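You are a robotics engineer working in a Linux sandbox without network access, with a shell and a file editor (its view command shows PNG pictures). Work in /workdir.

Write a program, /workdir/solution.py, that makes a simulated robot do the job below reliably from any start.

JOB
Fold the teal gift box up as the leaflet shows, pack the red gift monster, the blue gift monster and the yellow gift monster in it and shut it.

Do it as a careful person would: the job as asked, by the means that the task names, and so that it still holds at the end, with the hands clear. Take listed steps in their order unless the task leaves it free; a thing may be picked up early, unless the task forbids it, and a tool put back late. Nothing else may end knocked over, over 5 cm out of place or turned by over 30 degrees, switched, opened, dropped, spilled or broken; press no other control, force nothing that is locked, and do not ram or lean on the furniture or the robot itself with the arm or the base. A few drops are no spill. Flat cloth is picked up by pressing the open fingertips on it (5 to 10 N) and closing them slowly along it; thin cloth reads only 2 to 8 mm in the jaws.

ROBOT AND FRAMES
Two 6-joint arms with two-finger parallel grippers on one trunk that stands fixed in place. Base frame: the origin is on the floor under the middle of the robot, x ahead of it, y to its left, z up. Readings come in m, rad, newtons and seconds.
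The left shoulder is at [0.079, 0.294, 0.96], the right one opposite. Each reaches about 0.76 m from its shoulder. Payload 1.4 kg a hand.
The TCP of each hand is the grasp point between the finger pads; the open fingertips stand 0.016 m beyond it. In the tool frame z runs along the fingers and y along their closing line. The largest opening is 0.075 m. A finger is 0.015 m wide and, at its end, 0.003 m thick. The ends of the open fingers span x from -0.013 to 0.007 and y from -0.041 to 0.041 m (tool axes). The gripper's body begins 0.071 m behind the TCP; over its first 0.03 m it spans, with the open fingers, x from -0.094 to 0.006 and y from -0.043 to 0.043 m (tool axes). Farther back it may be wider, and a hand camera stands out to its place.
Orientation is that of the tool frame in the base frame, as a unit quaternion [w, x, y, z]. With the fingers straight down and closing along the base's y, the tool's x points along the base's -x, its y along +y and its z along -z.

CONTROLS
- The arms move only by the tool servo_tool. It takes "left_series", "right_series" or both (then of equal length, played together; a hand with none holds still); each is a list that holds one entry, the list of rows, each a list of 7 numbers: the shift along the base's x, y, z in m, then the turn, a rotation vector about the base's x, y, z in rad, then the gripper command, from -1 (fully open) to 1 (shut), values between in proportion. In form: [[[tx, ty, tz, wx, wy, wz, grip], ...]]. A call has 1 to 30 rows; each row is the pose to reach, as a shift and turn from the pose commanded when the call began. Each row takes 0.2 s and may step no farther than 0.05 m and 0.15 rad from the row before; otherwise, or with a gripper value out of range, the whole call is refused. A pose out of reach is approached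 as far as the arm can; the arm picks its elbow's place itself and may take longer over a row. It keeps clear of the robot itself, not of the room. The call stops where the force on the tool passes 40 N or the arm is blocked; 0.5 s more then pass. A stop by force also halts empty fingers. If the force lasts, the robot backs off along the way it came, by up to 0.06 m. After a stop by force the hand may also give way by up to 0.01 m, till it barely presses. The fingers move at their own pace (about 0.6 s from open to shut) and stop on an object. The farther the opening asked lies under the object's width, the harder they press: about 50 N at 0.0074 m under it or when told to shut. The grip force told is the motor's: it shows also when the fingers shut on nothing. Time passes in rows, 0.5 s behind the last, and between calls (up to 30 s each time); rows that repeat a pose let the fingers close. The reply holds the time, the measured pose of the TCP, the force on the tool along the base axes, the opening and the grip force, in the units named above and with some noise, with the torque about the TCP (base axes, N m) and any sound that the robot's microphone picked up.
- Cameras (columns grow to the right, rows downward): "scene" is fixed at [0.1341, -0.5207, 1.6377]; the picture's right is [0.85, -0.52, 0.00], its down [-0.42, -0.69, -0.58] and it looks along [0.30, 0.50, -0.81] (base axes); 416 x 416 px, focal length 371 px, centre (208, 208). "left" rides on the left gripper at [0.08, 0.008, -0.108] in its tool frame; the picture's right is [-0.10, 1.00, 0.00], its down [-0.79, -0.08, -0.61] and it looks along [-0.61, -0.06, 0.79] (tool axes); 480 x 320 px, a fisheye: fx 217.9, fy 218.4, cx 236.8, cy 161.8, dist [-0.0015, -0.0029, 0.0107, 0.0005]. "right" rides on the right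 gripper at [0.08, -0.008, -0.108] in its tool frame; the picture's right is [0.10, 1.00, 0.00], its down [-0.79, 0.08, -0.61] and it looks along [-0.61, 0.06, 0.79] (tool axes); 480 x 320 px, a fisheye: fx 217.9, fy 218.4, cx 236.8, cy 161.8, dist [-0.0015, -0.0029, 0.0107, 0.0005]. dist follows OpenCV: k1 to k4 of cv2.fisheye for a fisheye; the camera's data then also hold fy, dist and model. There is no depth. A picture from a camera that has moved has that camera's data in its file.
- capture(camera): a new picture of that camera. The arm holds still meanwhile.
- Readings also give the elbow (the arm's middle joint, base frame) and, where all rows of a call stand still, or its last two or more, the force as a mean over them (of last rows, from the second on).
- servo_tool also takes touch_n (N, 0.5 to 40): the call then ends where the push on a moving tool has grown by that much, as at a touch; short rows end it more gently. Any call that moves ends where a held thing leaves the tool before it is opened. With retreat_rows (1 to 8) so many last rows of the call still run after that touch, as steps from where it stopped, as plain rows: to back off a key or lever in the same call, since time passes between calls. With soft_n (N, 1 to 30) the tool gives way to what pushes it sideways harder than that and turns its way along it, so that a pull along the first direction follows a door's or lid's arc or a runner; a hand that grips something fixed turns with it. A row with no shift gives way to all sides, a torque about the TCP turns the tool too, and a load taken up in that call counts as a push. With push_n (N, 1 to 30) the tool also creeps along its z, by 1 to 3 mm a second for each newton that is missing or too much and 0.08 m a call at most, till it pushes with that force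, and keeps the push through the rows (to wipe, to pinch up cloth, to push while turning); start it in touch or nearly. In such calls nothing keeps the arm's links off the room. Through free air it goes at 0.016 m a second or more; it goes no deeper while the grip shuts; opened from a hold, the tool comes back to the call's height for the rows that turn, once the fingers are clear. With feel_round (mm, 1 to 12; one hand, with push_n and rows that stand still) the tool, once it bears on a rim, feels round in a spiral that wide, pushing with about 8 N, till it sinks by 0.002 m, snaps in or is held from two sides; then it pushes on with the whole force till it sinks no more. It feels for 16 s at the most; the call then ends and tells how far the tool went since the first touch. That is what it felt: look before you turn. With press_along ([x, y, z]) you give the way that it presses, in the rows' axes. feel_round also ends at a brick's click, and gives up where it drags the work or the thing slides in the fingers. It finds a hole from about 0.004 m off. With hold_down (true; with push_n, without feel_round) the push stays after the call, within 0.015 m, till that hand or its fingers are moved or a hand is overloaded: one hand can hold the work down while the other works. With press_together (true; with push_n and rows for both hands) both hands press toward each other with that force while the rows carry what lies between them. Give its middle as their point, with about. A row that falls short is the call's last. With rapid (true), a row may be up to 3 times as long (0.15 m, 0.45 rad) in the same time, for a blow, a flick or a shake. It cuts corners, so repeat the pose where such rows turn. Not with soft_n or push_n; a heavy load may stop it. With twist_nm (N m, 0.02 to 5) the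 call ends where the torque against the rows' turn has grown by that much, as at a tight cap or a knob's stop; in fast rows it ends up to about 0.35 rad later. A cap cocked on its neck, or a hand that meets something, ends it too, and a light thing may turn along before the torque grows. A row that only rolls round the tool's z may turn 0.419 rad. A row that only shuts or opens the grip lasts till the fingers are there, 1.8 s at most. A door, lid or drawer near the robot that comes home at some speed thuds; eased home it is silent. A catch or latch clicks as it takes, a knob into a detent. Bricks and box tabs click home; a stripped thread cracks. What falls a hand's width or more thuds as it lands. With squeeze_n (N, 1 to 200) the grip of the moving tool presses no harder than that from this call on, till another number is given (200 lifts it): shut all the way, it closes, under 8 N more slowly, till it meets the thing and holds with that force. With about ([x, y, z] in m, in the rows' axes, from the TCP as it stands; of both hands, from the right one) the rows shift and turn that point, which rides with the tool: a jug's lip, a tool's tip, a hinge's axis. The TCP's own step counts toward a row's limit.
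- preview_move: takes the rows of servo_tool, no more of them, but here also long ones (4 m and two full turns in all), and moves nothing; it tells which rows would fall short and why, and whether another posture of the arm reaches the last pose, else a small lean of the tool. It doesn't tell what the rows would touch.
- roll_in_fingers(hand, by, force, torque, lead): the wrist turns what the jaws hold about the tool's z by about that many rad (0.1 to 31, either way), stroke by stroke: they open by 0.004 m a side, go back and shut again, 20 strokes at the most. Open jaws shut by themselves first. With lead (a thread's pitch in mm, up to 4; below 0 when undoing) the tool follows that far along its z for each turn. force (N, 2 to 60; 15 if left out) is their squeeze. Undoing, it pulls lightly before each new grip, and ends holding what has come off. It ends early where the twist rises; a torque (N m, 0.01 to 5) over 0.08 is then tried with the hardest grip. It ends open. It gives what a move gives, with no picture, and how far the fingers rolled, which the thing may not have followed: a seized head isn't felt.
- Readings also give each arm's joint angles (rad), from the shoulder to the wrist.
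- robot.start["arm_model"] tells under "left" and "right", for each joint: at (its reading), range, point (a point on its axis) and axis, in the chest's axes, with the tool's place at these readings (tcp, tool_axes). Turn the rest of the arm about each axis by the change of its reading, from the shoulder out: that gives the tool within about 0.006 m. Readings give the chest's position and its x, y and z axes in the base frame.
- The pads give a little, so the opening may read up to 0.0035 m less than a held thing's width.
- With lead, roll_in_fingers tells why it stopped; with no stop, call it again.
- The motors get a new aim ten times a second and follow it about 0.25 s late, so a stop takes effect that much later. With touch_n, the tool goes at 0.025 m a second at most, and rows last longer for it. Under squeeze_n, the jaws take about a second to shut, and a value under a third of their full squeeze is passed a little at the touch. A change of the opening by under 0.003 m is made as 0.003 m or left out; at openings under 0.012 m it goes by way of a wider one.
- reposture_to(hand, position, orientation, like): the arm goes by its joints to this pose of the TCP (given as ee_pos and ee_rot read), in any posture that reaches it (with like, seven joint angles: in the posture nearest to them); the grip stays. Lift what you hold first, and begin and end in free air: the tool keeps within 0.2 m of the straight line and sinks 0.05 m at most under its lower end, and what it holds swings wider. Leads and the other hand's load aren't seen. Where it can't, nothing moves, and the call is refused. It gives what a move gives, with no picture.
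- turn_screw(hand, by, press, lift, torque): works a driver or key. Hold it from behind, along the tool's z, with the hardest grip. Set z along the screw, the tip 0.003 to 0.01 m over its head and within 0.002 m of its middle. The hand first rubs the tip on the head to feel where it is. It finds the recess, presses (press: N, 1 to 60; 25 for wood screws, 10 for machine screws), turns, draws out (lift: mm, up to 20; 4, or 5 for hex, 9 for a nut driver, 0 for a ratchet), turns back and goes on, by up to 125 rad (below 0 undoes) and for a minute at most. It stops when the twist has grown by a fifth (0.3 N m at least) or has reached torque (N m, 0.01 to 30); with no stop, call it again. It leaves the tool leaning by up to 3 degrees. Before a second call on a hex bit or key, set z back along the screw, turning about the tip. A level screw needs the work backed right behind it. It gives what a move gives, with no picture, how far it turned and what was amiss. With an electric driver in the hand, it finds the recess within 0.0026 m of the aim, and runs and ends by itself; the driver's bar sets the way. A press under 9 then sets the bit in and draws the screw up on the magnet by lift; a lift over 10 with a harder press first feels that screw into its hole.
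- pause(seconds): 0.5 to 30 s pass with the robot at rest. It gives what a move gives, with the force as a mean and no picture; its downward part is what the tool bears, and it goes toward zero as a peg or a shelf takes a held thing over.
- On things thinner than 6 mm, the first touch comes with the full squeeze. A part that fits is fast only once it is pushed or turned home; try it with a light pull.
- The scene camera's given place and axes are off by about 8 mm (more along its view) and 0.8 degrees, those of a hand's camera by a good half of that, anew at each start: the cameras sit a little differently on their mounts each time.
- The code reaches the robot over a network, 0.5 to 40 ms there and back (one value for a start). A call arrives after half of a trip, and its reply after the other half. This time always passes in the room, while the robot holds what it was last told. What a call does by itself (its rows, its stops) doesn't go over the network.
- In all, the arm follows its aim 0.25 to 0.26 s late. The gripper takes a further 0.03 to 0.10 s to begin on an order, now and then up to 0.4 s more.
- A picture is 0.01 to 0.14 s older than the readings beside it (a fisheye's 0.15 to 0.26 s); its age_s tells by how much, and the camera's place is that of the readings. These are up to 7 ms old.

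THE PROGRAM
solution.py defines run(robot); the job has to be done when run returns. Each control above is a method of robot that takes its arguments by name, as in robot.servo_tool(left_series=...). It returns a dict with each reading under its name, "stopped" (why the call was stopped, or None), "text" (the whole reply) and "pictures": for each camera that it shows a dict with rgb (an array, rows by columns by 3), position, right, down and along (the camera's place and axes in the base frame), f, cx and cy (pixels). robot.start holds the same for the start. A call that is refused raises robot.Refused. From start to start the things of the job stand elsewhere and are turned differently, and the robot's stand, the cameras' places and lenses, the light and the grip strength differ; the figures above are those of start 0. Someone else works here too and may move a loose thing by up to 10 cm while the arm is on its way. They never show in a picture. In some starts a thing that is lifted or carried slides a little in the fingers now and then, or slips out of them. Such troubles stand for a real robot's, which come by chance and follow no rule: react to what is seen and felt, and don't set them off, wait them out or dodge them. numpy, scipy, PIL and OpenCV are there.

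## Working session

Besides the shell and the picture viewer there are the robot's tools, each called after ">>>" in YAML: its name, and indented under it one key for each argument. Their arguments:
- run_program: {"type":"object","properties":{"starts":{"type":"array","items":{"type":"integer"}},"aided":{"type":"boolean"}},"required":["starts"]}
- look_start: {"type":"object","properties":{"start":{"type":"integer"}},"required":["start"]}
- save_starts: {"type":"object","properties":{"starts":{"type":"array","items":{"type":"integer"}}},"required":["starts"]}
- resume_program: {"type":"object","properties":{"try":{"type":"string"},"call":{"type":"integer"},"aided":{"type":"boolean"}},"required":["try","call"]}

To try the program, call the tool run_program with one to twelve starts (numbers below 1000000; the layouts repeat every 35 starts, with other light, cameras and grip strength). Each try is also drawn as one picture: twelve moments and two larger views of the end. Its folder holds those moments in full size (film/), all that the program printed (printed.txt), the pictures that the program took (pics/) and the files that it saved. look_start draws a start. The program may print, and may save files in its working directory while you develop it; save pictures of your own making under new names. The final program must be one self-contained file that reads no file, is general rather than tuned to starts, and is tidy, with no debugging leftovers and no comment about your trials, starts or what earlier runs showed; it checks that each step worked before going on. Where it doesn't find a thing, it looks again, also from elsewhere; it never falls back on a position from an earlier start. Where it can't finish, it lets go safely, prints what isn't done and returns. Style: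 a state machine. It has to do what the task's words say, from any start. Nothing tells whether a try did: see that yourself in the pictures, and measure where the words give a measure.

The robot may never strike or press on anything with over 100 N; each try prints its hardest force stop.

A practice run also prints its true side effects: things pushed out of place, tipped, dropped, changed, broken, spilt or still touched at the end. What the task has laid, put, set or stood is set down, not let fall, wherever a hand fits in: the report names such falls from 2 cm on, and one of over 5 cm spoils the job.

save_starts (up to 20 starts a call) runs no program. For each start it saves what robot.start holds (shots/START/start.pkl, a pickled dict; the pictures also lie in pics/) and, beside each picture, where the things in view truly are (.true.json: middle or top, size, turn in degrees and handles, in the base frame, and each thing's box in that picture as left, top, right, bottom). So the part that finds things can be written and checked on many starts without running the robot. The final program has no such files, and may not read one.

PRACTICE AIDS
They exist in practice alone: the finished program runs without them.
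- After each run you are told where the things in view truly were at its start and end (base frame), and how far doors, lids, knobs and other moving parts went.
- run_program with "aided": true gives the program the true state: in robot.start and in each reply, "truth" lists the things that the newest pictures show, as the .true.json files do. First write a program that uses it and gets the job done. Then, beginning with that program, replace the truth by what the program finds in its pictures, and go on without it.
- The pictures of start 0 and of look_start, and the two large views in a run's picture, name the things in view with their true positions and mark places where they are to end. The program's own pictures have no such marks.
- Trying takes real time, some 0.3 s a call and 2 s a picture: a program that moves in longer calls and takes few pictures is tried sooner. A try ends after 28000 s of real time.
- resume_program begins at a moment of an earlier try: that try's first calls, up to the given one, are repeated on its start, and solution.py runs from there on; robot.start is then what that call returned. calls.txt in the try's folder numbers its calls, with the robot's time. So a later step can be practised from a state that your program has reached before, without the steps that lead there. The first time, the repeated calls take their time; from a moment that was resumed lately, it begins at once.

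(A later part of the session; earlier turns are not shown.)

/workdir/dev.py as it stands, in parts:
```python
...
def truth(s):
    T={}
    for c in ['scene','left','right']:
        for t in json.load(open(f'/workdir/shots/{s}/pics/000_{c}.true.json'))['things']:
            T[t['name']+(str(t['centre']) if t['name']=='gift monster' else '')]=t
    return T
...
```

View /workdir/runs/017_start13/film.png

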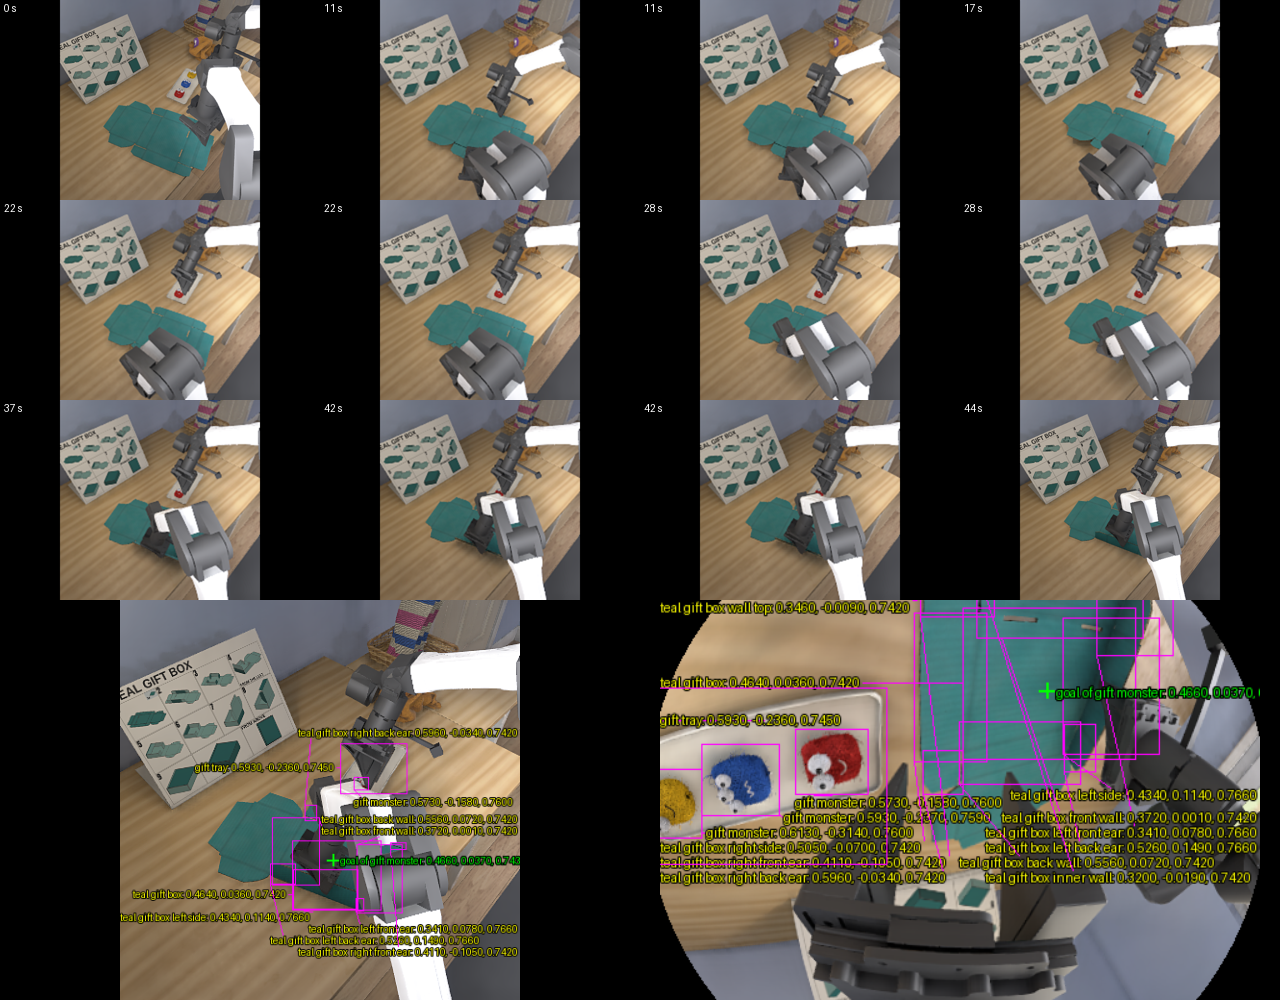

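```bash
cd /workdir; ls; cat src/kin.py; cat src/arm.py
```

```text
dev.py
pics
runs
sheet.py
shots
solution.py
src
start0
tmp
import numpy as np
from scipy.spatial.transform import Rotation as Rot
np.set_printoptions(precision=4,suppress=True,linewidth=200)
DOWN=np.diag([-1.,1,-1])
def rv(w): return Rot.from_rotvec(w).as_matrix()
def logr(R): return Rot.from_matrix(R).as_rotvec()
def Rx(a): return rv([a,0,0])
def Ry(a): return rv([0,a,0])
def Rz(a): return rv([0,0,a])
def quat(q): return Rot.from_quat([q[1],q[2],q[3],q[0]]).as_matrix()
IDX=[0,1,3,4,5,6]
class Kin:
    def __init__(s,m,chest):
        s.P=np.array(m['point'])[IDX]+np.array(chest); A=np.array(m['axis'])[IDX]; s.A=A/np.linalg.norm(A,axis=1)[:,None]
        s.q0=np.array(m['at'])[IDX]; s.tcp=np.array(m['tcp'])+np.array(chest); s.T=Rot.from_matrix(np.array(m['tool_axes']).T).as_matrix()
        s.lim=np.array(m['range'])[IDX]
        s.K=[np.array([[0,-a[2],a[1]],[a[2],0,-a[0]],[-a[1],a[0],0]]) for a in s.A]
        s.K2=[k@k for k in s.K]
    def chain(s,q):
        R=np.eye(3); t=np.zeros(3); P=np.empty((6,3)); A=np.empty((6,3))
        for i in range(6):
            P[i]=R@s.P[i]+t; A[i]=R@s.A[i]
            d=q[i]-s.q0[i]
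            R=R@(np.eye(3)+np.sin(d)*s.K[i]+(1-np.cos(d))*s.K2[i])
            t=P[i]-R@s.P[i]
        return R@s.tcp+t,R@s.T,P,A
    def fk(s,q): return s.chain(q)[:2]
    def jac(s,q):
        p,R,P,A=s.chain(q)
        return np.vstack([np.cross(A,p-P).T,A.T])
    def ik(s,p,R,q,margin=0.0,it=60):
        q=np.array(q,float)
        for _ in range(it):
            pp,RR,P,A=s.chain(q)
            e=np.r_[p-pp,0.2*logr(R@RR.T)]
            if e@e<1e-11: break
            J=np.vstack([np.cross(A,pp-P).T,0.2*A.T])
            dq=np.linalg.solve(J.T@J+(1e-6+0.05*e@e)*np.eye(6),J.T@e)
            dq*=min(1,0.4/np.abs(dq).max())
            q=np.clip(q+dq,s.lim[:,0]+margin,s.lim[:,1]-margin)
        return q,np.linalg.norm(e)
import pickle,os,sys,time
TABLE=0.74
STIFF=np.array([80,80,80,10,10,10.])
TIP=np.array([0,0,16.])
class Halt(Exception): pass
class Frame:
    """A rigid frame; points in it are given in millimetres."""
    def __init__(s,R,p): s.R=np.array(R,float); s.p=np.array(p,float)
    def __call__(s,*v): return s.p+np.asarray(v[0] if len(v)==1 else v,float)@s.R.T/1000
    def local(s,P): return (np.asarray(P)-s.p)@s.R*1000
    def sub(s,R=np.eye(3),at=(0,0,0)): return Frame(s.R@R,s(at))
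    def turned(s,R,about): return Frame(s.R@R,s(np.asarray(about,float)-R@about))
D0=Rz(np.pi/2)@DOWN
def aim(tilt=0,pitch=0,yaw=0,roll=0): return Rz(yaw)@Ry(-tilt)@Rx(pitch)@Rz(roll)@D0
class Way:
    def __init__(s,frame,at,R,point=(0,0,0),push=(0,0,0),grip=None,step=40,turn=0.13,rows=1):
        s.R=frame.R@R; s.at=frame(at); s.point=np.array(point,float)/1000; s.push=frame.R@np.array(push,float)
        s.grip=grip; s.step=step/1000; s.turn=turn; s.rows=rows
class Arm:
    def __init__(s,name,start):
        s.name=name; s.side=1 if name=='left' else -1
        s.kin=Kin(start['arm_model'][name],start['chest position'])
        s.offset=np.zeros(6); s.tool=np.zeros(3); s.read(start); s.anchor(); s.gap=s.opening*1000
    def read(s,r):
        s.q=np.array(r[s.name+'_joint angles'])[IDX]; s.opening=r[s.name+'_opening']
        s.force=np.array(r[s.name+'_wrist_force']); s.told=(np.array(r[s.name+'_ee_pos']),quat(r[s.name+'_ee_rot']))
    def anchor(s):
        s.cmd=s.told; s.qc=s.q.copy(); s.goal=s.q.copy(); s.way=np.zeros(6); s.trim=np.zeros(6); s.push=np.zeros(3)
    def pose(s,q=None):
        p,R=s.kin.fk((s.q if q is None else q)+s.offset); return Frame(R,p+R@s.tool)
    def solve(s,p,R,q=None):
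        q=(s.goal if q is None else q)
        qq,e=s.kin.ik(p-R@s.tool,R,q+s.offset,margin=0.03)
        return qq-s.offset,e
    def drag(s,q):
        p,R,P,A=s.kin.chain(q)
        r=lambda x:np.hypot(*(x-P[0])[:2])-0.02
        load=9.8*(0.75*r(P[2])+0.75*r(P[3])+0.9*r(P[4])+0.7*r(P[5]+0.05*R[:,2]))
        return np.array([0.004,0.003*load,0.019,0.019,0.015,0.014])
    def plan(s,ways):
        q=s.goal; f=s.pose(q); push=s.push; gap=s.gap; out=[]
        for w in ways:
            p0=f.p+f.R@w.point; turn=logr(w.R@f.R.T)
            n=int(max(w.rows,np.ceil(np.linalg.norm(w.at-p0)/w.step),np.ceil(np.linalg.norm(turn)/w.turn)))
            g1=gap if w.grip is None else w.grip
            for k in np.arange(1,n+1)/n:
                R=rv(turn*k)@f.R; p=p0+(w.at-p0)*k-R@w.point
                q,e=s.solve(p,R,q)
                if e>0.003: raise Halt(f'{s.name} hand cannot reach {p.round(3)} {e:.4f} {q.round(2)}')
                out.append((q,push+(w.push-push)*k,gap+(g1-gap)*k))
            f=Frame(R,p); push=w.push; gap=g1
        return out
    def command(s,q,push,gap):
        d=q-s.goal; s.way=np.clip(s.way+d/0.003,-1,1); s.trim*=np.exp(-np.abs(d)/0.1)
        s.goal=q; s.push=push; s.gap=gap
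        c=q+s.way*s.drag(q)+s.trim+s.kin.jac(q)[:3].T@push/STIFF
        return np.clip(c,s.kin.lim[:,0]+0.01,s.kin.lim[:,1]-0.01)
class Rig:
    def __init__(s,robot):
        s.robot=robot; s.last=robot.start; s.log=[]; s.truth={}; s.note(robot.start)
        s.L=Arm('left',robot.start); s.R=Arm('right',robot.start)
    def note(s,r):
        for t in r.get('truth') or []: s.truth[t['name'].replace('teal gift box','').strip()]=dict(t,time=r.get('time',0))
    def move(s,paths,hold=0):
        s.play({a:a.plan(w if isinstance(w,list) else [w]) for a,w in paths.items()},hold)
    def play(s,plans,hold=0):
        n=max(1,*(len(v) for v in plans.values())); arms=list(plans); rows={a:[] for a in arms}
        last={a:(a.qc,*a.cmd) for a in arms}
        for i in range(n):
            to={a:a.command(*(v[min(i,len(v)-1)] if v else (a.goal,a.push,a.gap))) for a,v in plans.items()}
            for k in range(1,40):
                seg={a:[a.kin.fk(last[a][0]+(to[a]-last[a][0])*j/k) for j in range(1,k+1)] for a in arms}
                if all(np.linalg.norm(u[0]-v[0])<0.048 and np.linalg.norm(logr(u[1]@v[1].T))<0.146 for a in arms for u,v in zip([last[a][1:]]+seg[a],seg[a])): break
            for a in arms: rows[a]+=[(p,R,a.gap) for p,R in seg[a]]; last[a]=(to[a],*seg[a][-1]); a.qc=to[a]
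        for a in arms: rows[a]+=[rows[a][-1]]*hold
        for i in range(0,len(rows[arms[0]]),30):
            args={a.name+'_series':[[[*map(float,np.r_[p-a.cmd[0],logr(R@a.cmd[1].T)]),float(np.clip(1-gap/37.5,-1,1))] for p,R,gap in rows[a][i:i+30]]] for a in arms}
            r=s.robot.servo_tool(**args); s.last=r; s.note(r)
            for a in arms: a.cmd=rows[a][i:i+30][-1][:2]
            s.L.read(r); s.R.read(r)
            odd={k:r[k] for k in r if ' hand ' in k or 'sound' in k or 'heard' in k}
            if r['stopped'] or odd: print('ODD',r['stopped'],odd)
            if r['stopped']: raise Halt(r['stopped'])
        s.log.append(dict(kind='move',**{a.name:dict(qc=a.qc.copy(),goal=a.goal.copy(),q=a.q.copy(),F=a.force,way=a.way.copy(),push=a.push.copy()) for a in arms}))
    def settle(s,*arms,tol=0.0012,tries=2):
        for _ in range(tries):
            todo={}
            for a in arms:
                e=a.goal-a.q; J=a.kin.jac(a.q)[:3]
                if np.linalg.norm(J@e)<tol: continue
                big=(np.abs(e)*np.linalg.norm(J,axis=0)>0.0005)
                way=np.where(big,np.sign(e),a.way)
                a.trim=np.where(big,np.where(way*a.way>0.5,a.trim+0.8*e,0.3*a.trim),a.trim); a.way=way
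                todo[a]=[]
            if not todo: return
            s.play(todo,hold=1)
    def cap(s,c):
        r=s.robot.capture(camera=c); s.note(r)
        s.log.append(dict(h=c,pic=r['pictures'][c],r={k:v for k,v in s.last.items() if k!='pictures'},truth=dict(s.truth),seen=r.get('truth'),offset=(s.L.offset,s.R.offset)))
        return r['pictures'][c]
    def box(s):
        t=s.truth['']; return Frame(Rz(np.radians(t['yaw'])),[*t['centre'][:2],TABLE])
    def state(s):
        ab=lambda n:''.join(w[0] for w in n.split()).upper() if ' ' in n else n
        now=s.last.get('time',0); b=s.truth['']
        return f"box {b['centre']} {b['yaw']:.0f} t{b['tilt']} "+' '.join(f"{ab(n)}={t['now']}{'' if t['time']==now else '?'}" for n,t in s.truth.items() if abs(t.get('now',0))>1.6)
    def rep(s,tag,a,B,point=(0,0,0)):
        print(tag,a.name[0],B.local(a.pose()(point)).round(1),'F',(B.R.T@a.force).round(0),'op',round(a.opening*1e3,1),'|',s.state())
def run(robot):
    st=int(os.getcwd().split('start')[-1]); sys.stdout=open('out.txt','w',buffering=1)
    g=Rig(robot); g.st=st
    if st==13:
        g.L.offset=np.array([-11.4,10.9,-1.6,4.2,2.1,-11.])*1e-3
        g.R.offset=np.array([-21.9,13.9,-5.9,12.2,-31.7,14.2])*1e-3
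        g.L.tool=g.R.tool=np.array([0,0,-0.004])
    try: experiment(g)
    except Halt as e: print('HALT',e)
    finally: pickle.dump(g.log,open('log.pkl','wb'))
```

```bash
cd /workdir; cat src/exp10.py; cat dev.py; cat tmp/fit0.py; cat tmp/cal.py
```

```text
def on_side(B,s,theta,r=32,y=0,pitch=0.25,lift=0,**kw):
    # s=+1 left side, -1 right side; pose of a hand that grips the side standing at theta
    return Way(B,(-s*(89+r*np.cos(theta)),y,1.5+lift+r*np.sin(theta)),aim(s*(np.pi/2-theta),pitch),**kw)
def scoop(g,B):
    L,R=g.L,g.R; low=(1,37.5,16); Rh=aim(-0.45,0.2)
    g.move({L:Way(B,(-152,0,25),aim(0.08),low),R:Way(B,(120,0,25),Rh,TIP,grip=0)})
    g.move({R:[Way(B,(120,0,3),Rh,TIP,step=6),Way(B,(120,0,3),Rh,TIP,(0,0,-18),rows=3)],
            L:[Way(B,(-150,0,0),aim(0.08),low,(0,0,-1),step=6),Way(B,(-150,0,0),aim(0.08),low,(0,0,-1),rows=2),Way(B,(-138,0,0),aim(0.08),low,(7,0,-2),rows=4)]})
    g.rep('push',L,B,low); c=B.local(L.pose()(low))+[0,0,16]
    g.move({L:[Way(B,c,aim(0.08),low,(7,0,0),rows=7),Way(B,c,aim(0.08,0.6),low,(7,0,0),turn=0.07),Way(B,c,aim(0.55,0.6),low,(4.3,0,0),turn=0.08),Way(B,c,aim(0.85,0.6),low,(3,0,0),turn=0.08)]})
    g.rep('under',L,B,low)
    g.move({L:[Way(B,c+[10,0,-3],aim(1.0,0.5),low,(1,0,0),turn=0.08),Way(B,c+[22,0,-5],aim(1.12,0.25),low,turn=0.08)]}); g.rep('in',L,B,low)
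    f=L.pose(L.goal); g.move({L:Way(f,(0,0,0),np.eye(3),grip=0,rows=4)},hold=2); g.rep('grip',L,B)
    g.move({R:[Way(B,(120,0,10),Rh,TIP,rows=3),Way(B,(190,0,100),Rh,TIP,grip=50)]})
def experiment(g):
    L,R=g.L,g.R; B=g.box(); W=Frame(np.eye(3),(0,0,0))
    if g.st!=13:
        g.move({L:Way(W,(400,150,930),DOWN)})
        f=L.pose(); cam=f(80,8,-108); spot=cam+f.R@np.array([-0.1,-0.17,0.1])
        for Rr,gap in ((DOWN,75),(Rz(1.57)@DOWN,75),(Rz(1.57)@DOWN,0),(Rx(1.0)@DOWN,40)):
            g.move({R:Way(W,spot*1000+[0,-10,-20],Rr,grip=gap)},hold=4); g.cap('left')
        return
    scoop(g,B)
    for top in (60,90,110,125,140):
        a0=np.degrees(0.45) if top==60 else back
        g.move({L:[on_side(B,1,np.radians(a),push=(0,0,-7),step=10) for a in np.arange(a0,top+1e-6,(top-a0)/np.ceil((top-a0)/7))]}); g.rep(f'fold {top}',L,B)
        back=top-20
        g.move({L:[on_side(B,1,np.radians(a),push=(0,0,-2)) for a in (top-7,top-14,back)]+[on_side(B,1,np.radians(back),grip=30,rows=2)]}); g.rep(f'free',L,B)
        if top==110: g.robot.pause(seconds=5); g.move({L:[]}); g.rep('wait',L,B)
        B=g.box()
        if top<140: g.move({L:on_side(B,1,np.radians(back),grip=0,rows=2)},hold=1)
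    g.cap('right')
import numpy as np, json, pickle, cv2
from scipy.spatial.transform import Rotation as Rot
np.set_printoptions(precision=4,suppress=True,linewidth=200)
def load_start(s): return pickle.load(open(f'/workdir/shots/{s}/start.pkl','rb'))
def truth(s):
    T={}
    for c in ['scene','left','right']:
        for t in json.load(open(f'/workdir/shots/{s}/pics/000_{c}.true.json'))['things']:
            T[t['name']+(str(t['centre']) if t['name']=='gift monster' else '')]=t
    return T
def loadpic(p):
    d=json.load(open(p.replace('.png','.json')))
    d={k:(np.array(v) if isinstance(v,list) else v) for k,v in d.items()}
    d['rgb']=cv2.imread(p)[...,::-1].copy()
    return d
def project(c,P):
    P=np.asarray(P,float)
    R=np.array([c['right'],c['down'],c['along']])
    q=(P-c['position'])@R.T
    if 'dist' not in c:
        return np.stack([c['cx']+c['f']*q[...,0]/q[...,2],c['cy']+c['f']*q[...,1]/q[...,2]],-1)
    r=np.hypot(q[...,0],q[...,1])+1e-12
    th=np.arctan2(r,q[...,2]); k=c['dist']
    td=th*(1+k[0]*th**2+k[1]*th**4+k[2]*th**6+k[3]*th**8)
    return np.stack([c['cx']+c['f']*td*q[...,0]/r,c['cy']+c['fy']*td*q[...,1]/r],-1)
def rays(c,uv):
    uv=np.asarray(uv,float)
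    R=np.array([c['right'],c['down'],c['along']])
    x=(uv[...,0]-c['cx'])/c['f']; y=(uv[...,1]-c['cy'])/c.get('fy',c['f'])
    if 'dist' not in c:
        d=np.stack([x,y,np.ones_like(x)],-1)
    else:
        td=np.hypot(x,y)+1e-12; th=td.copy(); k=c['dist']
        for _ in range(8):
            th=td/(1+k[0]*th**2+k[1]*th**4+k[2]*th**6+k[3]*th**8)
        d=np.stack([np.sin(th)*x/td,np.sin(th)*y/td,np.cos(th)],-1)
    d=d@R
    return d/np.linalg.norm(d,axis=-1,keepdims=True)
def onplane(c,uv,z):
    d=rays(c,uv); t=(z-c['position'][2])/d[...,2]
    return c['position']+d*t[...,None]
def ortho(c,x0,x1,y0,y1,z,res):
    xs=np.arange(x1,x0,-res); ys=np.arange(y1,y0,-res)
    P=np.stack([*np.meshgrid(xs,ys,indexing='ij'),np.full((len(xs),len(ys)),z)],-1)
    uv=project(c,P).astype(np.float32)
    return cv2.remap(c['rgb'],uv[...,0],uv[...,1],cv2.INTER_CUBIC)
def save(p,im): cv2.imwrite(p,np.ascontiguousarray(im[...,::-1]) if im.ndim==3 else im)
import sys; sys.path[:0]=['/workdir','/workdir/src']
from dev import *
from kin import *
from scipy.ndimage import map_coordinates
from scipy.optimize import least_squares
half=np.array([(33,-176),(33,-179),(66,-179),(66,-176),(83,-176),(85.5,-130),(86,-123.5),None,(92,-129),(126,-129),(136,-109),(136.5,-71),(138,-71),(138,71),(136.5,71),(136,107),(126,127),(92.5,127),None,(86,129),(93,132),(104,142),(115,156),(125.5,175),(125.5,238),(84.5,254),(84.5,261),(79,261),(68,301),(0,301)],dtype=object)
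half=[(0,-176)]+list(half)
segs=[]
for a,b in zip(half,half[1:]):
    if a is None or b is None: continue
    a=np.array(a)/1000;b=np.array(b)/1000
    if np.linalg.norm(a-b)<0.008: continue
    segs.append((a,b)); segs.append((b*[-1,1],a*[-1,1]))
PT=[];NR=[];SID=[]
for i,(a,b) in enumerate(segs):
    L=np.linalg.norm(b-a); n=max(1,int((L-0.004)/0.005)); d=(b-a)/L
    for t in (np.arange(n)+.5)/n:
        PT.append(a+d*(0.002+t*(L-0.004))); NR.append([d[1],-d[0]]); SID.append(i//2)
PT=np.array(PT);NR=np.array(NR);SID=np.array(SID)
def cam_with(c,R,p):
    c=dict(c); c['right'],c['down'],c['along']=R.T; c['position']=p; return c
def camR(c): return Rot.from_matrix(np.array([c['right'],c['down'],c['along']]).T).as_matrix()
def edges(c,Rb,ob,rng,teal,ok):
    P=np.c_[PT,np.full(len(PT),0.003)]; N=np.c_[NR,np.zeros(len(NR))]
    cb=Rb.T@(c['position']-ob)
    P[:,2]=np.where(((cb-P)*N).sum(1)>0,0,0.0028)
    W=P@Rb.T+ob; uv=project(c,W)
    T=np.cross(N,[0,0,1])@Rb.T; t=project(c,W+1e-3*T)-uv; t/=np.linalg.norm(t,axis=1)[:,None]
    n=np.c_[t[:,1],-t[:,0]]; n*=np.sign(((project(c,W+1e-3*N@Rb.T)-uv)*n).sum(1))[:,None]
    s=np.arange(-rng-3,rng+3.01,0.5)
    S=uv[:,None]+s[None,:,None]*n[:,None]
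    v=map_coordinates(teal,[S[...,1]-.0,S[...,0]-.0],order=1,mode='nearest'); o=map_coordinates(ok,[S[...,1],S[...,0]],order=1,cval=0)
    g=(v[:,:-6]-v[:,6:]); sc=s[3:-3]
    k=np.argmax((g*np.exp(-0.5*(sc/rng)**2))[:,3:-3],1)+3; i=np.arange(len(k))
    w=np.stack([g[i,k+j] for j in range(-3,4)],1).clip(0); w=(w-0.5*w.max(1,keepdims=True)).clip(0)+1e-9
    off=sc[k]+0.5*(w*np.arange(-3,4)).sum(1)/w.sum(1)
    good=(g[i,k]>25)&(o[i,k+3]>.99)&(o[i,np.minimum(k+9,len(s)-1)]>.99)&(v[i,np.minimum(k+9,len(s)-1)]<-8)&(v[i,np.maximum(k-3,0)]>15)
    return P[good],(uv+off[:,None]*n)[good],n[good],np.nonzero(good)[0]
def fit(c,Rb,ob):
    f=c['rgb'].astype(np.float32); teal=cv2.GaussianBlur(0.5*(f[...,1]+f[...,2])-f[...,0],(0,0),0.6)
    ok=np.ones(teal.shape,np.float32); ok[:2]=0; ok[-2:]=0
    yy,xx=np.mgrid[:320,:480]; ok[np.hypot(xx-c['cx'],yy-c['cy'])>225]=0
    R=camR(c);p=c['position'].copy()
    for rng in (22,14,8,4,2.5,2.5):
        P,m,n,idx=edges(cam_with(c,R,p),Rb,ob,rng,teal,ok)
        W=P@Rb.T+ob
        def res(x):
            r=((project(cam_with(c,rv(x[:3])@R,p+x[3:]),W)-m)*n).sum(1)
            return np.r_[r,x[3:]*rng*10]
        o=least_squares(res,np.zeros(6),loss='cauchy',f_scale=rng/4,x_scale=[1,1,1,.2,.2,.2])
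        R=rv(o.x[:3])@R;p=p+o.x[3:]
    return R,p,P,m,n,idx,o
if __name__=='__main__':
  out=[]
  for run in ('006_start13',):
    s,log=pickle.load(open(f'runs/{run}/log.pkl','rb'))
    T={t['name']:t for t in s['truth']}; b=T['teal gift box']
    Rb=Rz(np.radians(b['yaw'])); ob=np.array(b['centre']); ob[2]=0.74
    ims=[]
    for l in log:
        if l['kind']!='pic' or l['h']=='scene': continue
        c=l['pic']; R,p,P,m,n,idx,o=fit(c,Rb,ob); h=l['h']
        R0=camR(c); dR=R@R0.T
        tcp=np.array(l['r'][h+'_ee_pos']); tt=p+dR@(tcp-c['position'])
        print(run,h,len(P),np.std(o.fun).round(2),'rot deg',np.degrees(logr(dR)).round(2),'cam mm',((p-c['position'])*1e3).round(1),'tcp mm',((tt-tcp)*1e3).round(1))
        im=c['rgb'].copy()
        for u in project(cam_with(c,R,p),P@Rb.T+ob): cv2.circle(im,tuple(np.round(u).astype(int)),1,(255,0,0),-1)
        ims.append(im); out.append(dict(run=run,l=l,R=R,p=p,P=P,m=m,n=n,idx=idx,Rb=Rb,ob=ob,res=o.fun[:-3]))
    save('tmp/a.png',np.vstack([np.hstack(ims[i*4:i*4+4]) for i in range(1,6)]))
  pickle.dump(out,open('tmp/fits.pkl','wb'))
import sys; sys.path[:0]=['/workdir','/workdir/src','/workdir/tmp']
from fit0 import *
F=pickle.load(open('tmp/fits.pkl','rb'))
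s,log=pickle.load(open('runs/006_start13/log.pkl','rb'))
# per-segment outline offsets
for sid in range(SID.max()+1):
    r=[];
    for f in F:
        m=SID[f['idx']]==sid
        c=cam_with(f['l']['pic'],f['R'],f['p']); W=f['P'][m]@f['Rb'].T+f['ob']; N=np.c_[NR[f['idx'][m]],np.zeros(m.sum())]@f['Rb'].T
        g=((project(c,W+1e-3*N)-project(c,W))*f['n'][m]).sum(1)
        r+=list((-f['res'][m]/g)[g>0.6])
    if r: print(sid,segs[2*sid][0],segs[2*sid][1],len(r),np.median(r).round(2))
prev={}
mv=None
for l in log:
    if l['kind']=='move': mv=l
    else: l['mv']=mv
pics=[l for l in log if l['kind']=='pic']
for h in ('left','right'):
    K=Kin(s['arm_model'][h],s['chest position'])
    M=[l for l in log if l['kind']=='move' and l['h']==h]
    dq=np.array([l['q']-l['q0'] for l in M]); e=np.array([np.array(l['r'][h+'_joint angles'])[IDX]-l['q'] for l in M])
    for j in range(6):
        m=np.abs(dq[:,j])>0.07
        A=np.c_[np.sign(dq[m,j]),np.ones(m.sum())]; c=np.linalg.lstsq(A,e[m,j],rcond=None)[0]
        print(j,c,'res',np.std(A@c-e[m,j]).round(4))
    D=[(f,l) for f,l in zip(F,pics) if l['h']==h]
    data=[]
    for f,l in D:
        c=l['pic']; q=np.array(l['r'][h+'_joint angles'])[IDX]
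        p,R,P,A=K.chain(q)
        Rc=camR(c)
        # rough gravity torques
        ms=[(1.0,(P[1]+P[2])/2,1),(1.0,(P[2]+P[3])/2,2),(0.5,P[4],3),(0.4,P[5],4),(0.7,P[5]+R[:,2]*0.05,5)]
        tau=np.array([sum(np.cross(x-P[j],[0,0,-9.8*m])@A[j] for m,x,k in ms if k>=j) for j in range(6)])
        tcp=np.array(l['r'][h+'_ee_pos'])
        dR=f['R']@Rc.T; d=f['p']+dR@(tcp-c['position'])-tcp
        data.append(dict(J=K.jac(q),R=R,q=q,tau=tau,y=np.r_[d,logr(dR)],tcp=tcp,sg=np.clip((l['mv']['q']-q)/0.012,-1,1)))
    def design(d,terms):
        cols=[]
        J=d['J']
        if 'off' in terms: cols.append(J)
        if 'mount' in terms: cols.append(np.block([[d['R'],np.zeros((3,3))],[np.zeros((3,3)),d['R']]]))
        if 'sag' in terms: cols.append(J[:,1:5]*d['tau'][1:5]*0.3)
        if 'sgn' in terms: cols.append(J[:,3:5]*np.tanh(d['tau'][3:5]/0.05))
        if 'back' in terms: cols.append(J*d['sg'])
        if 'gain' in terms: cols.append(J*(d['q']-data[0]['q']))
        if 'base' in terms: cols.append(np.r_[np.eye(3),np.zeros((3,3))])
        return np.hstack(cols)
    w=np.tile([1,1,1,.15,.15,.15],len(data))
    for terms in (['off'],['off','mount'],['off','mount','base'],['off','mount','sag'],['off','mount','back'],['off','mount','sag','back'],['off','mount','sag','back','sgn'],['off','mount','sag','back','base'],['off','mount','sag','back','gain','base']):
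        A=np.vstack([design(d,terms) for d in data]); y=np.concatenate([d['y'] for d in data])
        x=np.linalg.solve((A.T*w**2)@A+np.eye(A.shape[1])*(0.0007/0.02)**2,(A.T*w**2)@y)
        r=(y-A@x).reshape(-1,6)
        print(h,terms,(r.std(0)*1e3).round(1)); print('    ',(x*1e3).round(1))
```

```bash
cd /workdir; ls start0/pics tmp runs/017_start13 runs/017_start13/* | head -100; cat runs/017_start13/out.txt; python3 -c "
from dev import *
T=truth(13)
for k,v in T.items(): print(k,v)
"
```

```text
runs/017_start13/calls.txt
runs/017_start13/film.png
runs/017_start13/log.pkl
runs/017_start13/out.txt
runs/017_start13/printed.txt
runs/017_start13/solution.py

runs/017_start13:
calls.txt
film
film.png
log.pkl
out.txt
pics
printed.txt
solution.py

runs/017_start13/film:
00_0s.png
01_11s.png
02_11s.png
03_17s.png
04_22s.png
05_22s.png
06_28s.png
07_28s.png
08_37s.png
09_42s.png
10_42s.png
11_44s.png

runs/017_start13/pics:
000_left.json
000_left.png
000_right.json
000_right.png
000_scene.json
000_scene.png

start0/pics:
000_left.json
000_left.png
000_right.json
000_right.png
000_scene.json
000_scene.png

tmp:
a.png
b.png
blank.npy
cal.py
finger.py
fit0.py
fits.pkl
fric.py
m0.png
m1.png
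m2.png
mom.py
outline.py
push l [-136.9   -4.3   -0.2] F [-9. -3.  3.] op 74.9 | box [0.441, 0.059, 0.741] -70 t0 
under l [-137.7  -11.1   11.5] F [-1.  0.  2.] op 74.9 | box [0.441, 0.059, 0.747] -70 t4 RS=3.7
in l [-114.8   -3.     9.2] F [ 0. -2.  1.] op 74.9 | box [0.441, 0.058, 0.751] -70 t6 LS=2.0 RS=5.8
grip l [-113.    -7.7   48.5] F [ 1. -1.  0.] op 2.0 | box [0.442, 0.057, 0.761] -70 t13 LS=12.9 RS=12.5 BW=3.3
fold 60 l [-107.8   -4.4   21.3] F [1. 0. 0.] op 2.0 | box [0.442, 0.063, 0.741] -71 t0 LS=59.4
free l [-114.2   -5.3   23.1] F [-0. -1.  4.] op 30.4 | box [0.441, 0.062, 0.743] -70 t1 LS=29.5
fold 90 l [-88.3  -4.7  28. ] F [-1. -0.  5.] op 2.0 | box [0.444, 0.06, 0.741] -71 t0 LS=88.6
free l [-102.2   -4.    29.6] F [ 2.  2. -1.] op 30.0 | box [0.444, 0.057, 0.742] -70 t0 LS=47.2
fold 110 l [-71.2  -0.1  31.8] F [-1. -2. 10.] op 2.0 | box [0.452, 0.051, 0.741] -71 t0 LS=108.4
free l [-93.3  -4.7  28.7] F [ 1.  0. -1.] op 30.0 | box [0.45, 0.049, 0.741] -69 t0 LS=57.3
wait l [-94.3  -4.9  28.3] F [ 1.  1. -1.] op 30.0 | box [0.45, 0.048, 0.741] -69 t0 LS=57.1
fold 125 l [-69.2  -1.1  22.7] F [-2. -3.  8.] op 2.0 | box [0.458, 0.047, 0.741] -70 t0 LS=124.4
free l [-85.4  -3.6  28.4] F [ 3.  1. -1.] op 30.0 | box [0.455, 0.036, 0.741] -69 t0 LS=69.3
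HALT left hand cannot reach [0.43  0.102 0.767] 0.0289 [0.63 1.38 0.56 1.5  2.12 1.03]
teal gift box {'name': 'teal gift box', 'centre': [0.441, 0.059, 0.741], 'size': [0.178, 0.148, 0.003], 'yaw': -70.0, 'tilt': 0, 'foot_top_z': [0.74, 0.743], 'box': [331, 63, 422, 163]}
gift monster[0.573, -0.158, 0.76] {'name': 'gift monster', 'centre': [0.573, -0.158, 0.76], 'size': [0.045, 0.048, 0.033], 'yaw': -166.0, 'tilt': 2, 'foot_top_z': [0.743, 0.778], 'box': [247, 167, 276, 192]}
teal gift box inside {'name': 'teal gift box inside', 'top': [0.442, 0.059, 0.743], 'size': [0.151, 0.111], 'yaw': -70.0}
gift monster[0.593, -0.237, 0.759] {'name': 'gift monster', 'centre': [0.593, -0.237, 0.759], 'size': [0.045, 0.048, 0.03], 'yaw': -166.0, 'tilt': 3, 'foot_top_z': [0.743, 0.775], 'box': [204, 173, 234, 200]}
gift monster[0.613, -0.314, 0.76] {'name': 'gift monster', 'centre': [0.613, -0.314, 0.76], 'size': [0.046, 0.048, 0.033], 'yaw': -166.0, 'tilt': 3, 'foot_top_z': [0.742, 0.778], 'box': [172, 182, 196, 206]}
teal gift box inner wall {'name': 'teal gift box inner wall', 'centre': [0.296, 0.005, 0.741], 'handles': [[0.281, 0.0, 0.741]], 'moves': 'turns', 'axis': [-0.35, 0.94, 0.0], 'pivot': [0.319, 0.014, 0.741], 'now': -0.0, 'shut_open': [90.0, 0.0], 'box': [322, -1, 427, 82]}
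teal gift box wall top {'name': 'teal gift box wall top', 'centre': [0.322, 0.015, 0.741], 'moves': 'turns', 'axis': [-0.35, 0.94, 0.0], 'pivot': [0.325, 0.016, 0.741], 'now': -0.0, 'shut_open': [90.0, 0.0], 'box': [328, 29, 421, 84]}
teal gift box left front ear {'name': 'teal gift box left front ear', 'centre': [0.308, 0.131, 0.741], 'handles': [[0.29, 0.114, 0.741]], 'moves': 'turns', 'axis': [-0.35, 0.94, 0.0], 'pivot': [0.335, 0.142, 0.741], 'now': -0.0, 'shut_open': [90.0, 0.0], 'box': [406, 41, 437, 87]}
teal gift box front wall {'name': 'teal gift box front wall', 'centre': [0.348, 0.025, 0.741], 'moves': 'turns', 'axis': [-0.35, 0.94, 0.0], 'pivot': [0.371, 0.033, 0.741], 'now': -0.0, 'shut_open': [90.0, 0.0], 'box': [326, 31, 426, 108]}
teal gift box right front ear {'name': 'teal gift box right front ear', 'centre': [0.386, -0.082, 0.741], 'handles': [[0.363, -0.086, 0.741]], 'moves': 'turns', 'axis': [-0.35, 0.94, 0.0], 'pivot': [0.414, -0.073, 0.741], 'now': -0.0, 'shut_open': [90.0, 0.0], 'box': [304, 59, 336, 105]}
teal gift box left side {'name': 'teal gift box left side', 'centre': [0.401, 0.165, 0.741], 'moves': 'turns', 'axis': [0.94, 0.35, 0.0], 'pivot': [0.41, 0.142, 0.741], 'now': 0.0, 'shut_open': [90.0, 0.0], 'box': [398, 68, 438, 143]}
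teal gift box right side {'name': 'teal gift box right side', 'centre': [0.48, -0.048, 0.741], 'moves': 'turns', 'axis': [-0.94, -0.35, 0.0], 'pivot': [0.472, -0.025, 0.741], 'now': 0.0, 'shut_open': [90.0, 0.0], 'box': [308, 94, 339, 167]}
gift tray {'name': 'gift tray', 'centre': [0.593, -0.236, 0.745], 'size': [0.11, 0.25, 0.01], 'yaw': -166.0, 'tilt': 0, 'foot_top_z': [0.74, 0.75], 'box': [171, 148, 285, 210]}
teal gift box left back ear {'name': 'teal gift box left back ear', 'centre': [0.494, 0.199, 0.741], 'handles': [[0.517, 0.197, 0.741]], 'moves': 'turns', 'axis': [0.35, -0.94, 0.0], 'pivot': [0.468, 0.19, 0.741], 'now': 0.0, 'shut_open': [90.0, 0.0], 'box': [402, 135, 421, 160]}
teal gift box back wall {'name': 'teal gift box back wall', 'centre': [0.533, 0.093, 0.741], 'moves': 'turns', 'axis': [0.35, -0.94, 0.0], 'pivot': [0.51, 0.084, 0.741], 'now': -0.0, 'shut_open': [90.0, 0.0], 'box': [338, 139, 406, 180]}
teal gift box right back ear {'name': 'teal gift box right back ear', 'centre': [0.572, -0.014, 0.741], 'handles': [[0.59, -0.002, 0.741]], 'moves': 'turns', 'axis': [0.35, -0.94, 0.0], 'pivot': [0.547, -0.024, 0.741], 'now': 0.0, 'shut_open': [90.0, 0.0], 'box': [320, 162, 337, 183]}
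```

View /workdir/start0/pics/000_scene.png

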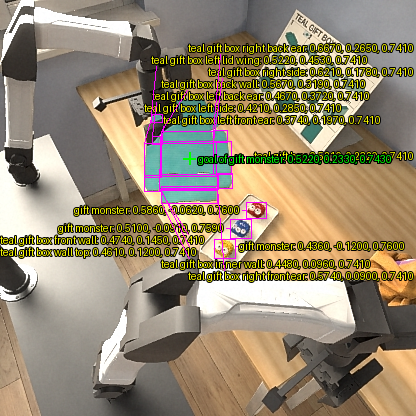

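```bash
cd /workdir; ls pics | head -30; ls runs; ls runs/*/pics | head -150; cat runs/017_start13/printed.txt | head -20; cat runs/017_start13/calls.txt | cut -c1-200 | head
```

```text
003_start26
004_start25
005_start11
005_start13
006_start13
007_start13
008_start13
009_start13
010_start13
011_start13
011_start48
012_start13
012_start48
013_start13
013_start48
014_start13
014_start48
015_start13
015_start48
016_start13
017_start13
017_start48
runs/003_start26/pics:
000_left.json
000_left.png
000_right.json
000_right.png
000_scene.json
000_scene.png
002_left.json
002_left.png
004_left.json
004_left.png
006_left.json
006_left.png
009_left.json
009_left.png
011_left.json
011_left.png
013_left.json
013_left.png
015_left.json
015_left.png
018_left.json
018_left.png
020_left.json
020_left.png
021_scene.json
021_scene.png

runs/004_start25/pics:
000_left.json
000_left.png
000_right.json
000_right.png
000_scene.json
000_scene.png
002_left.json
002_left.png
004_left.json
004_left.png
007_left.json
007_left.png
009_left.json
009_left.png
011_left.json
011_left.png
014_left.json
014_left.png
016_left.json
016_left.png
017_left.json
017_left.png
019_left.json
019_left.png
022_left.json
022_left.png
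025_left.json
025_left.png
028_left.json
028_left.png
030_left.json
030_left.png
032_left.json
032_left.png
034_left.json
034_left.png
037_left.json
037_left.png

runs/005_start11/pics:
000_left.json
000_left.png
000_right.json
000_right.png
000_scene.json
000_scene.png
005_left.json
005_left.png
010_left.json
010_left.png
014_left.json
014_left.png
019_left.json
019_left.png
024_left.json
024_left.png
028_left.json
028_left.png
033_left.json
033_left.png
038_left.json
038_left.png
042_left.json
042_left.png
048_left.json
048_left.png
052_left.json
052_left.png
057_left.json
057_left.png
062_left.json
062_left.png
066_left.json
066_left.png
072_right.json
072_right.png
077_right.json
077_right.png
082_right.json
082_right.png
086_right.json
086_right.png
091_right.json
091_right.png
096_right.json
096_right.png
100_right.json
100_right.png
105_right.json
105_right.png
110_right.json
110_right.png
114_right.json
114_right.png
119_right.json
119_right.png
123_right.json
123_right.png
128_right.json
128_right.png
133_right.json
133_right.png
140_right.json
140_right.png
142_right.json
142_right.png
145_right.json
145_right.png
148_right.json
148_right.png
149_left.json
149_left.png
152_left.json
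152_left.png
153_scene.json
153_scene.png

runs/005_start13/pics:
000_left.json
000_left.png
000_right.json
1 2.2 s servo_tool
2 4.9 s servo_tool
3 10.7 s servo_tool
4 12.8 s servo_tool
5 14.8 s servo_tool
6 16.8 s servo_tool
7 19.1 s servo_tool
8 20.9 s servo_tool
9 22.0 s servo_tool
10 24.4 s servo_tool
```

```bash
cd /workdir; python3 - <<'E'
import cv2,glob,numpy as np
fs=sorted(glob.glob('runs/004_start25/pics/0*_left.png'))
ims=[cv2.imread(f) for f in fs]
print([f[-12:] for f in fs])
while len(ims)%4: ims.append(ims[0]*0)
cv2.imwrite('tmp/a.png',cv2.resize(np.vstack([np.hstack(ims[i:i+4]) for i in range(0,len(ims),4)]),None,fx=0.7,fy=0.7,interpolation=cv2.INTER_AREA))
E
ls runs/017_start48/pics; cat runs/017_start48/out.txt; grep -n "Lay\|leaflet" -r runs/004_start25/printed.txt | head -3
```

```text
['000_left.png', '002_left.png', '004_left.png', '007_left.png', '009_left.png', '011_left.png', '014_left.png', '016_left.png', '017_left.png', '019_left.png', '022_left.png', '025_left.png', '028_left.png', '030_left.png', '032_left.png', '034_left.png', '037_left.png']
000_left.json
000_left.png
000_right.json
000_right.png
000_scene.json
000_scene.png
HALT right hand cannot reach [ 0.423 -0.02   0.914] 0.0290 [0.6  1.06 0.48 1.51 1.57 0.6 ]
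11:[{'name': 'gift box leaflet', 'centre': [0.802, 0.184, 0.873], 'size': [0.42, 0.193, 0.265], 'yaw': -86.0, 'tilt': 0, 'foot_top_z': [0.74, 1.005]}]
```

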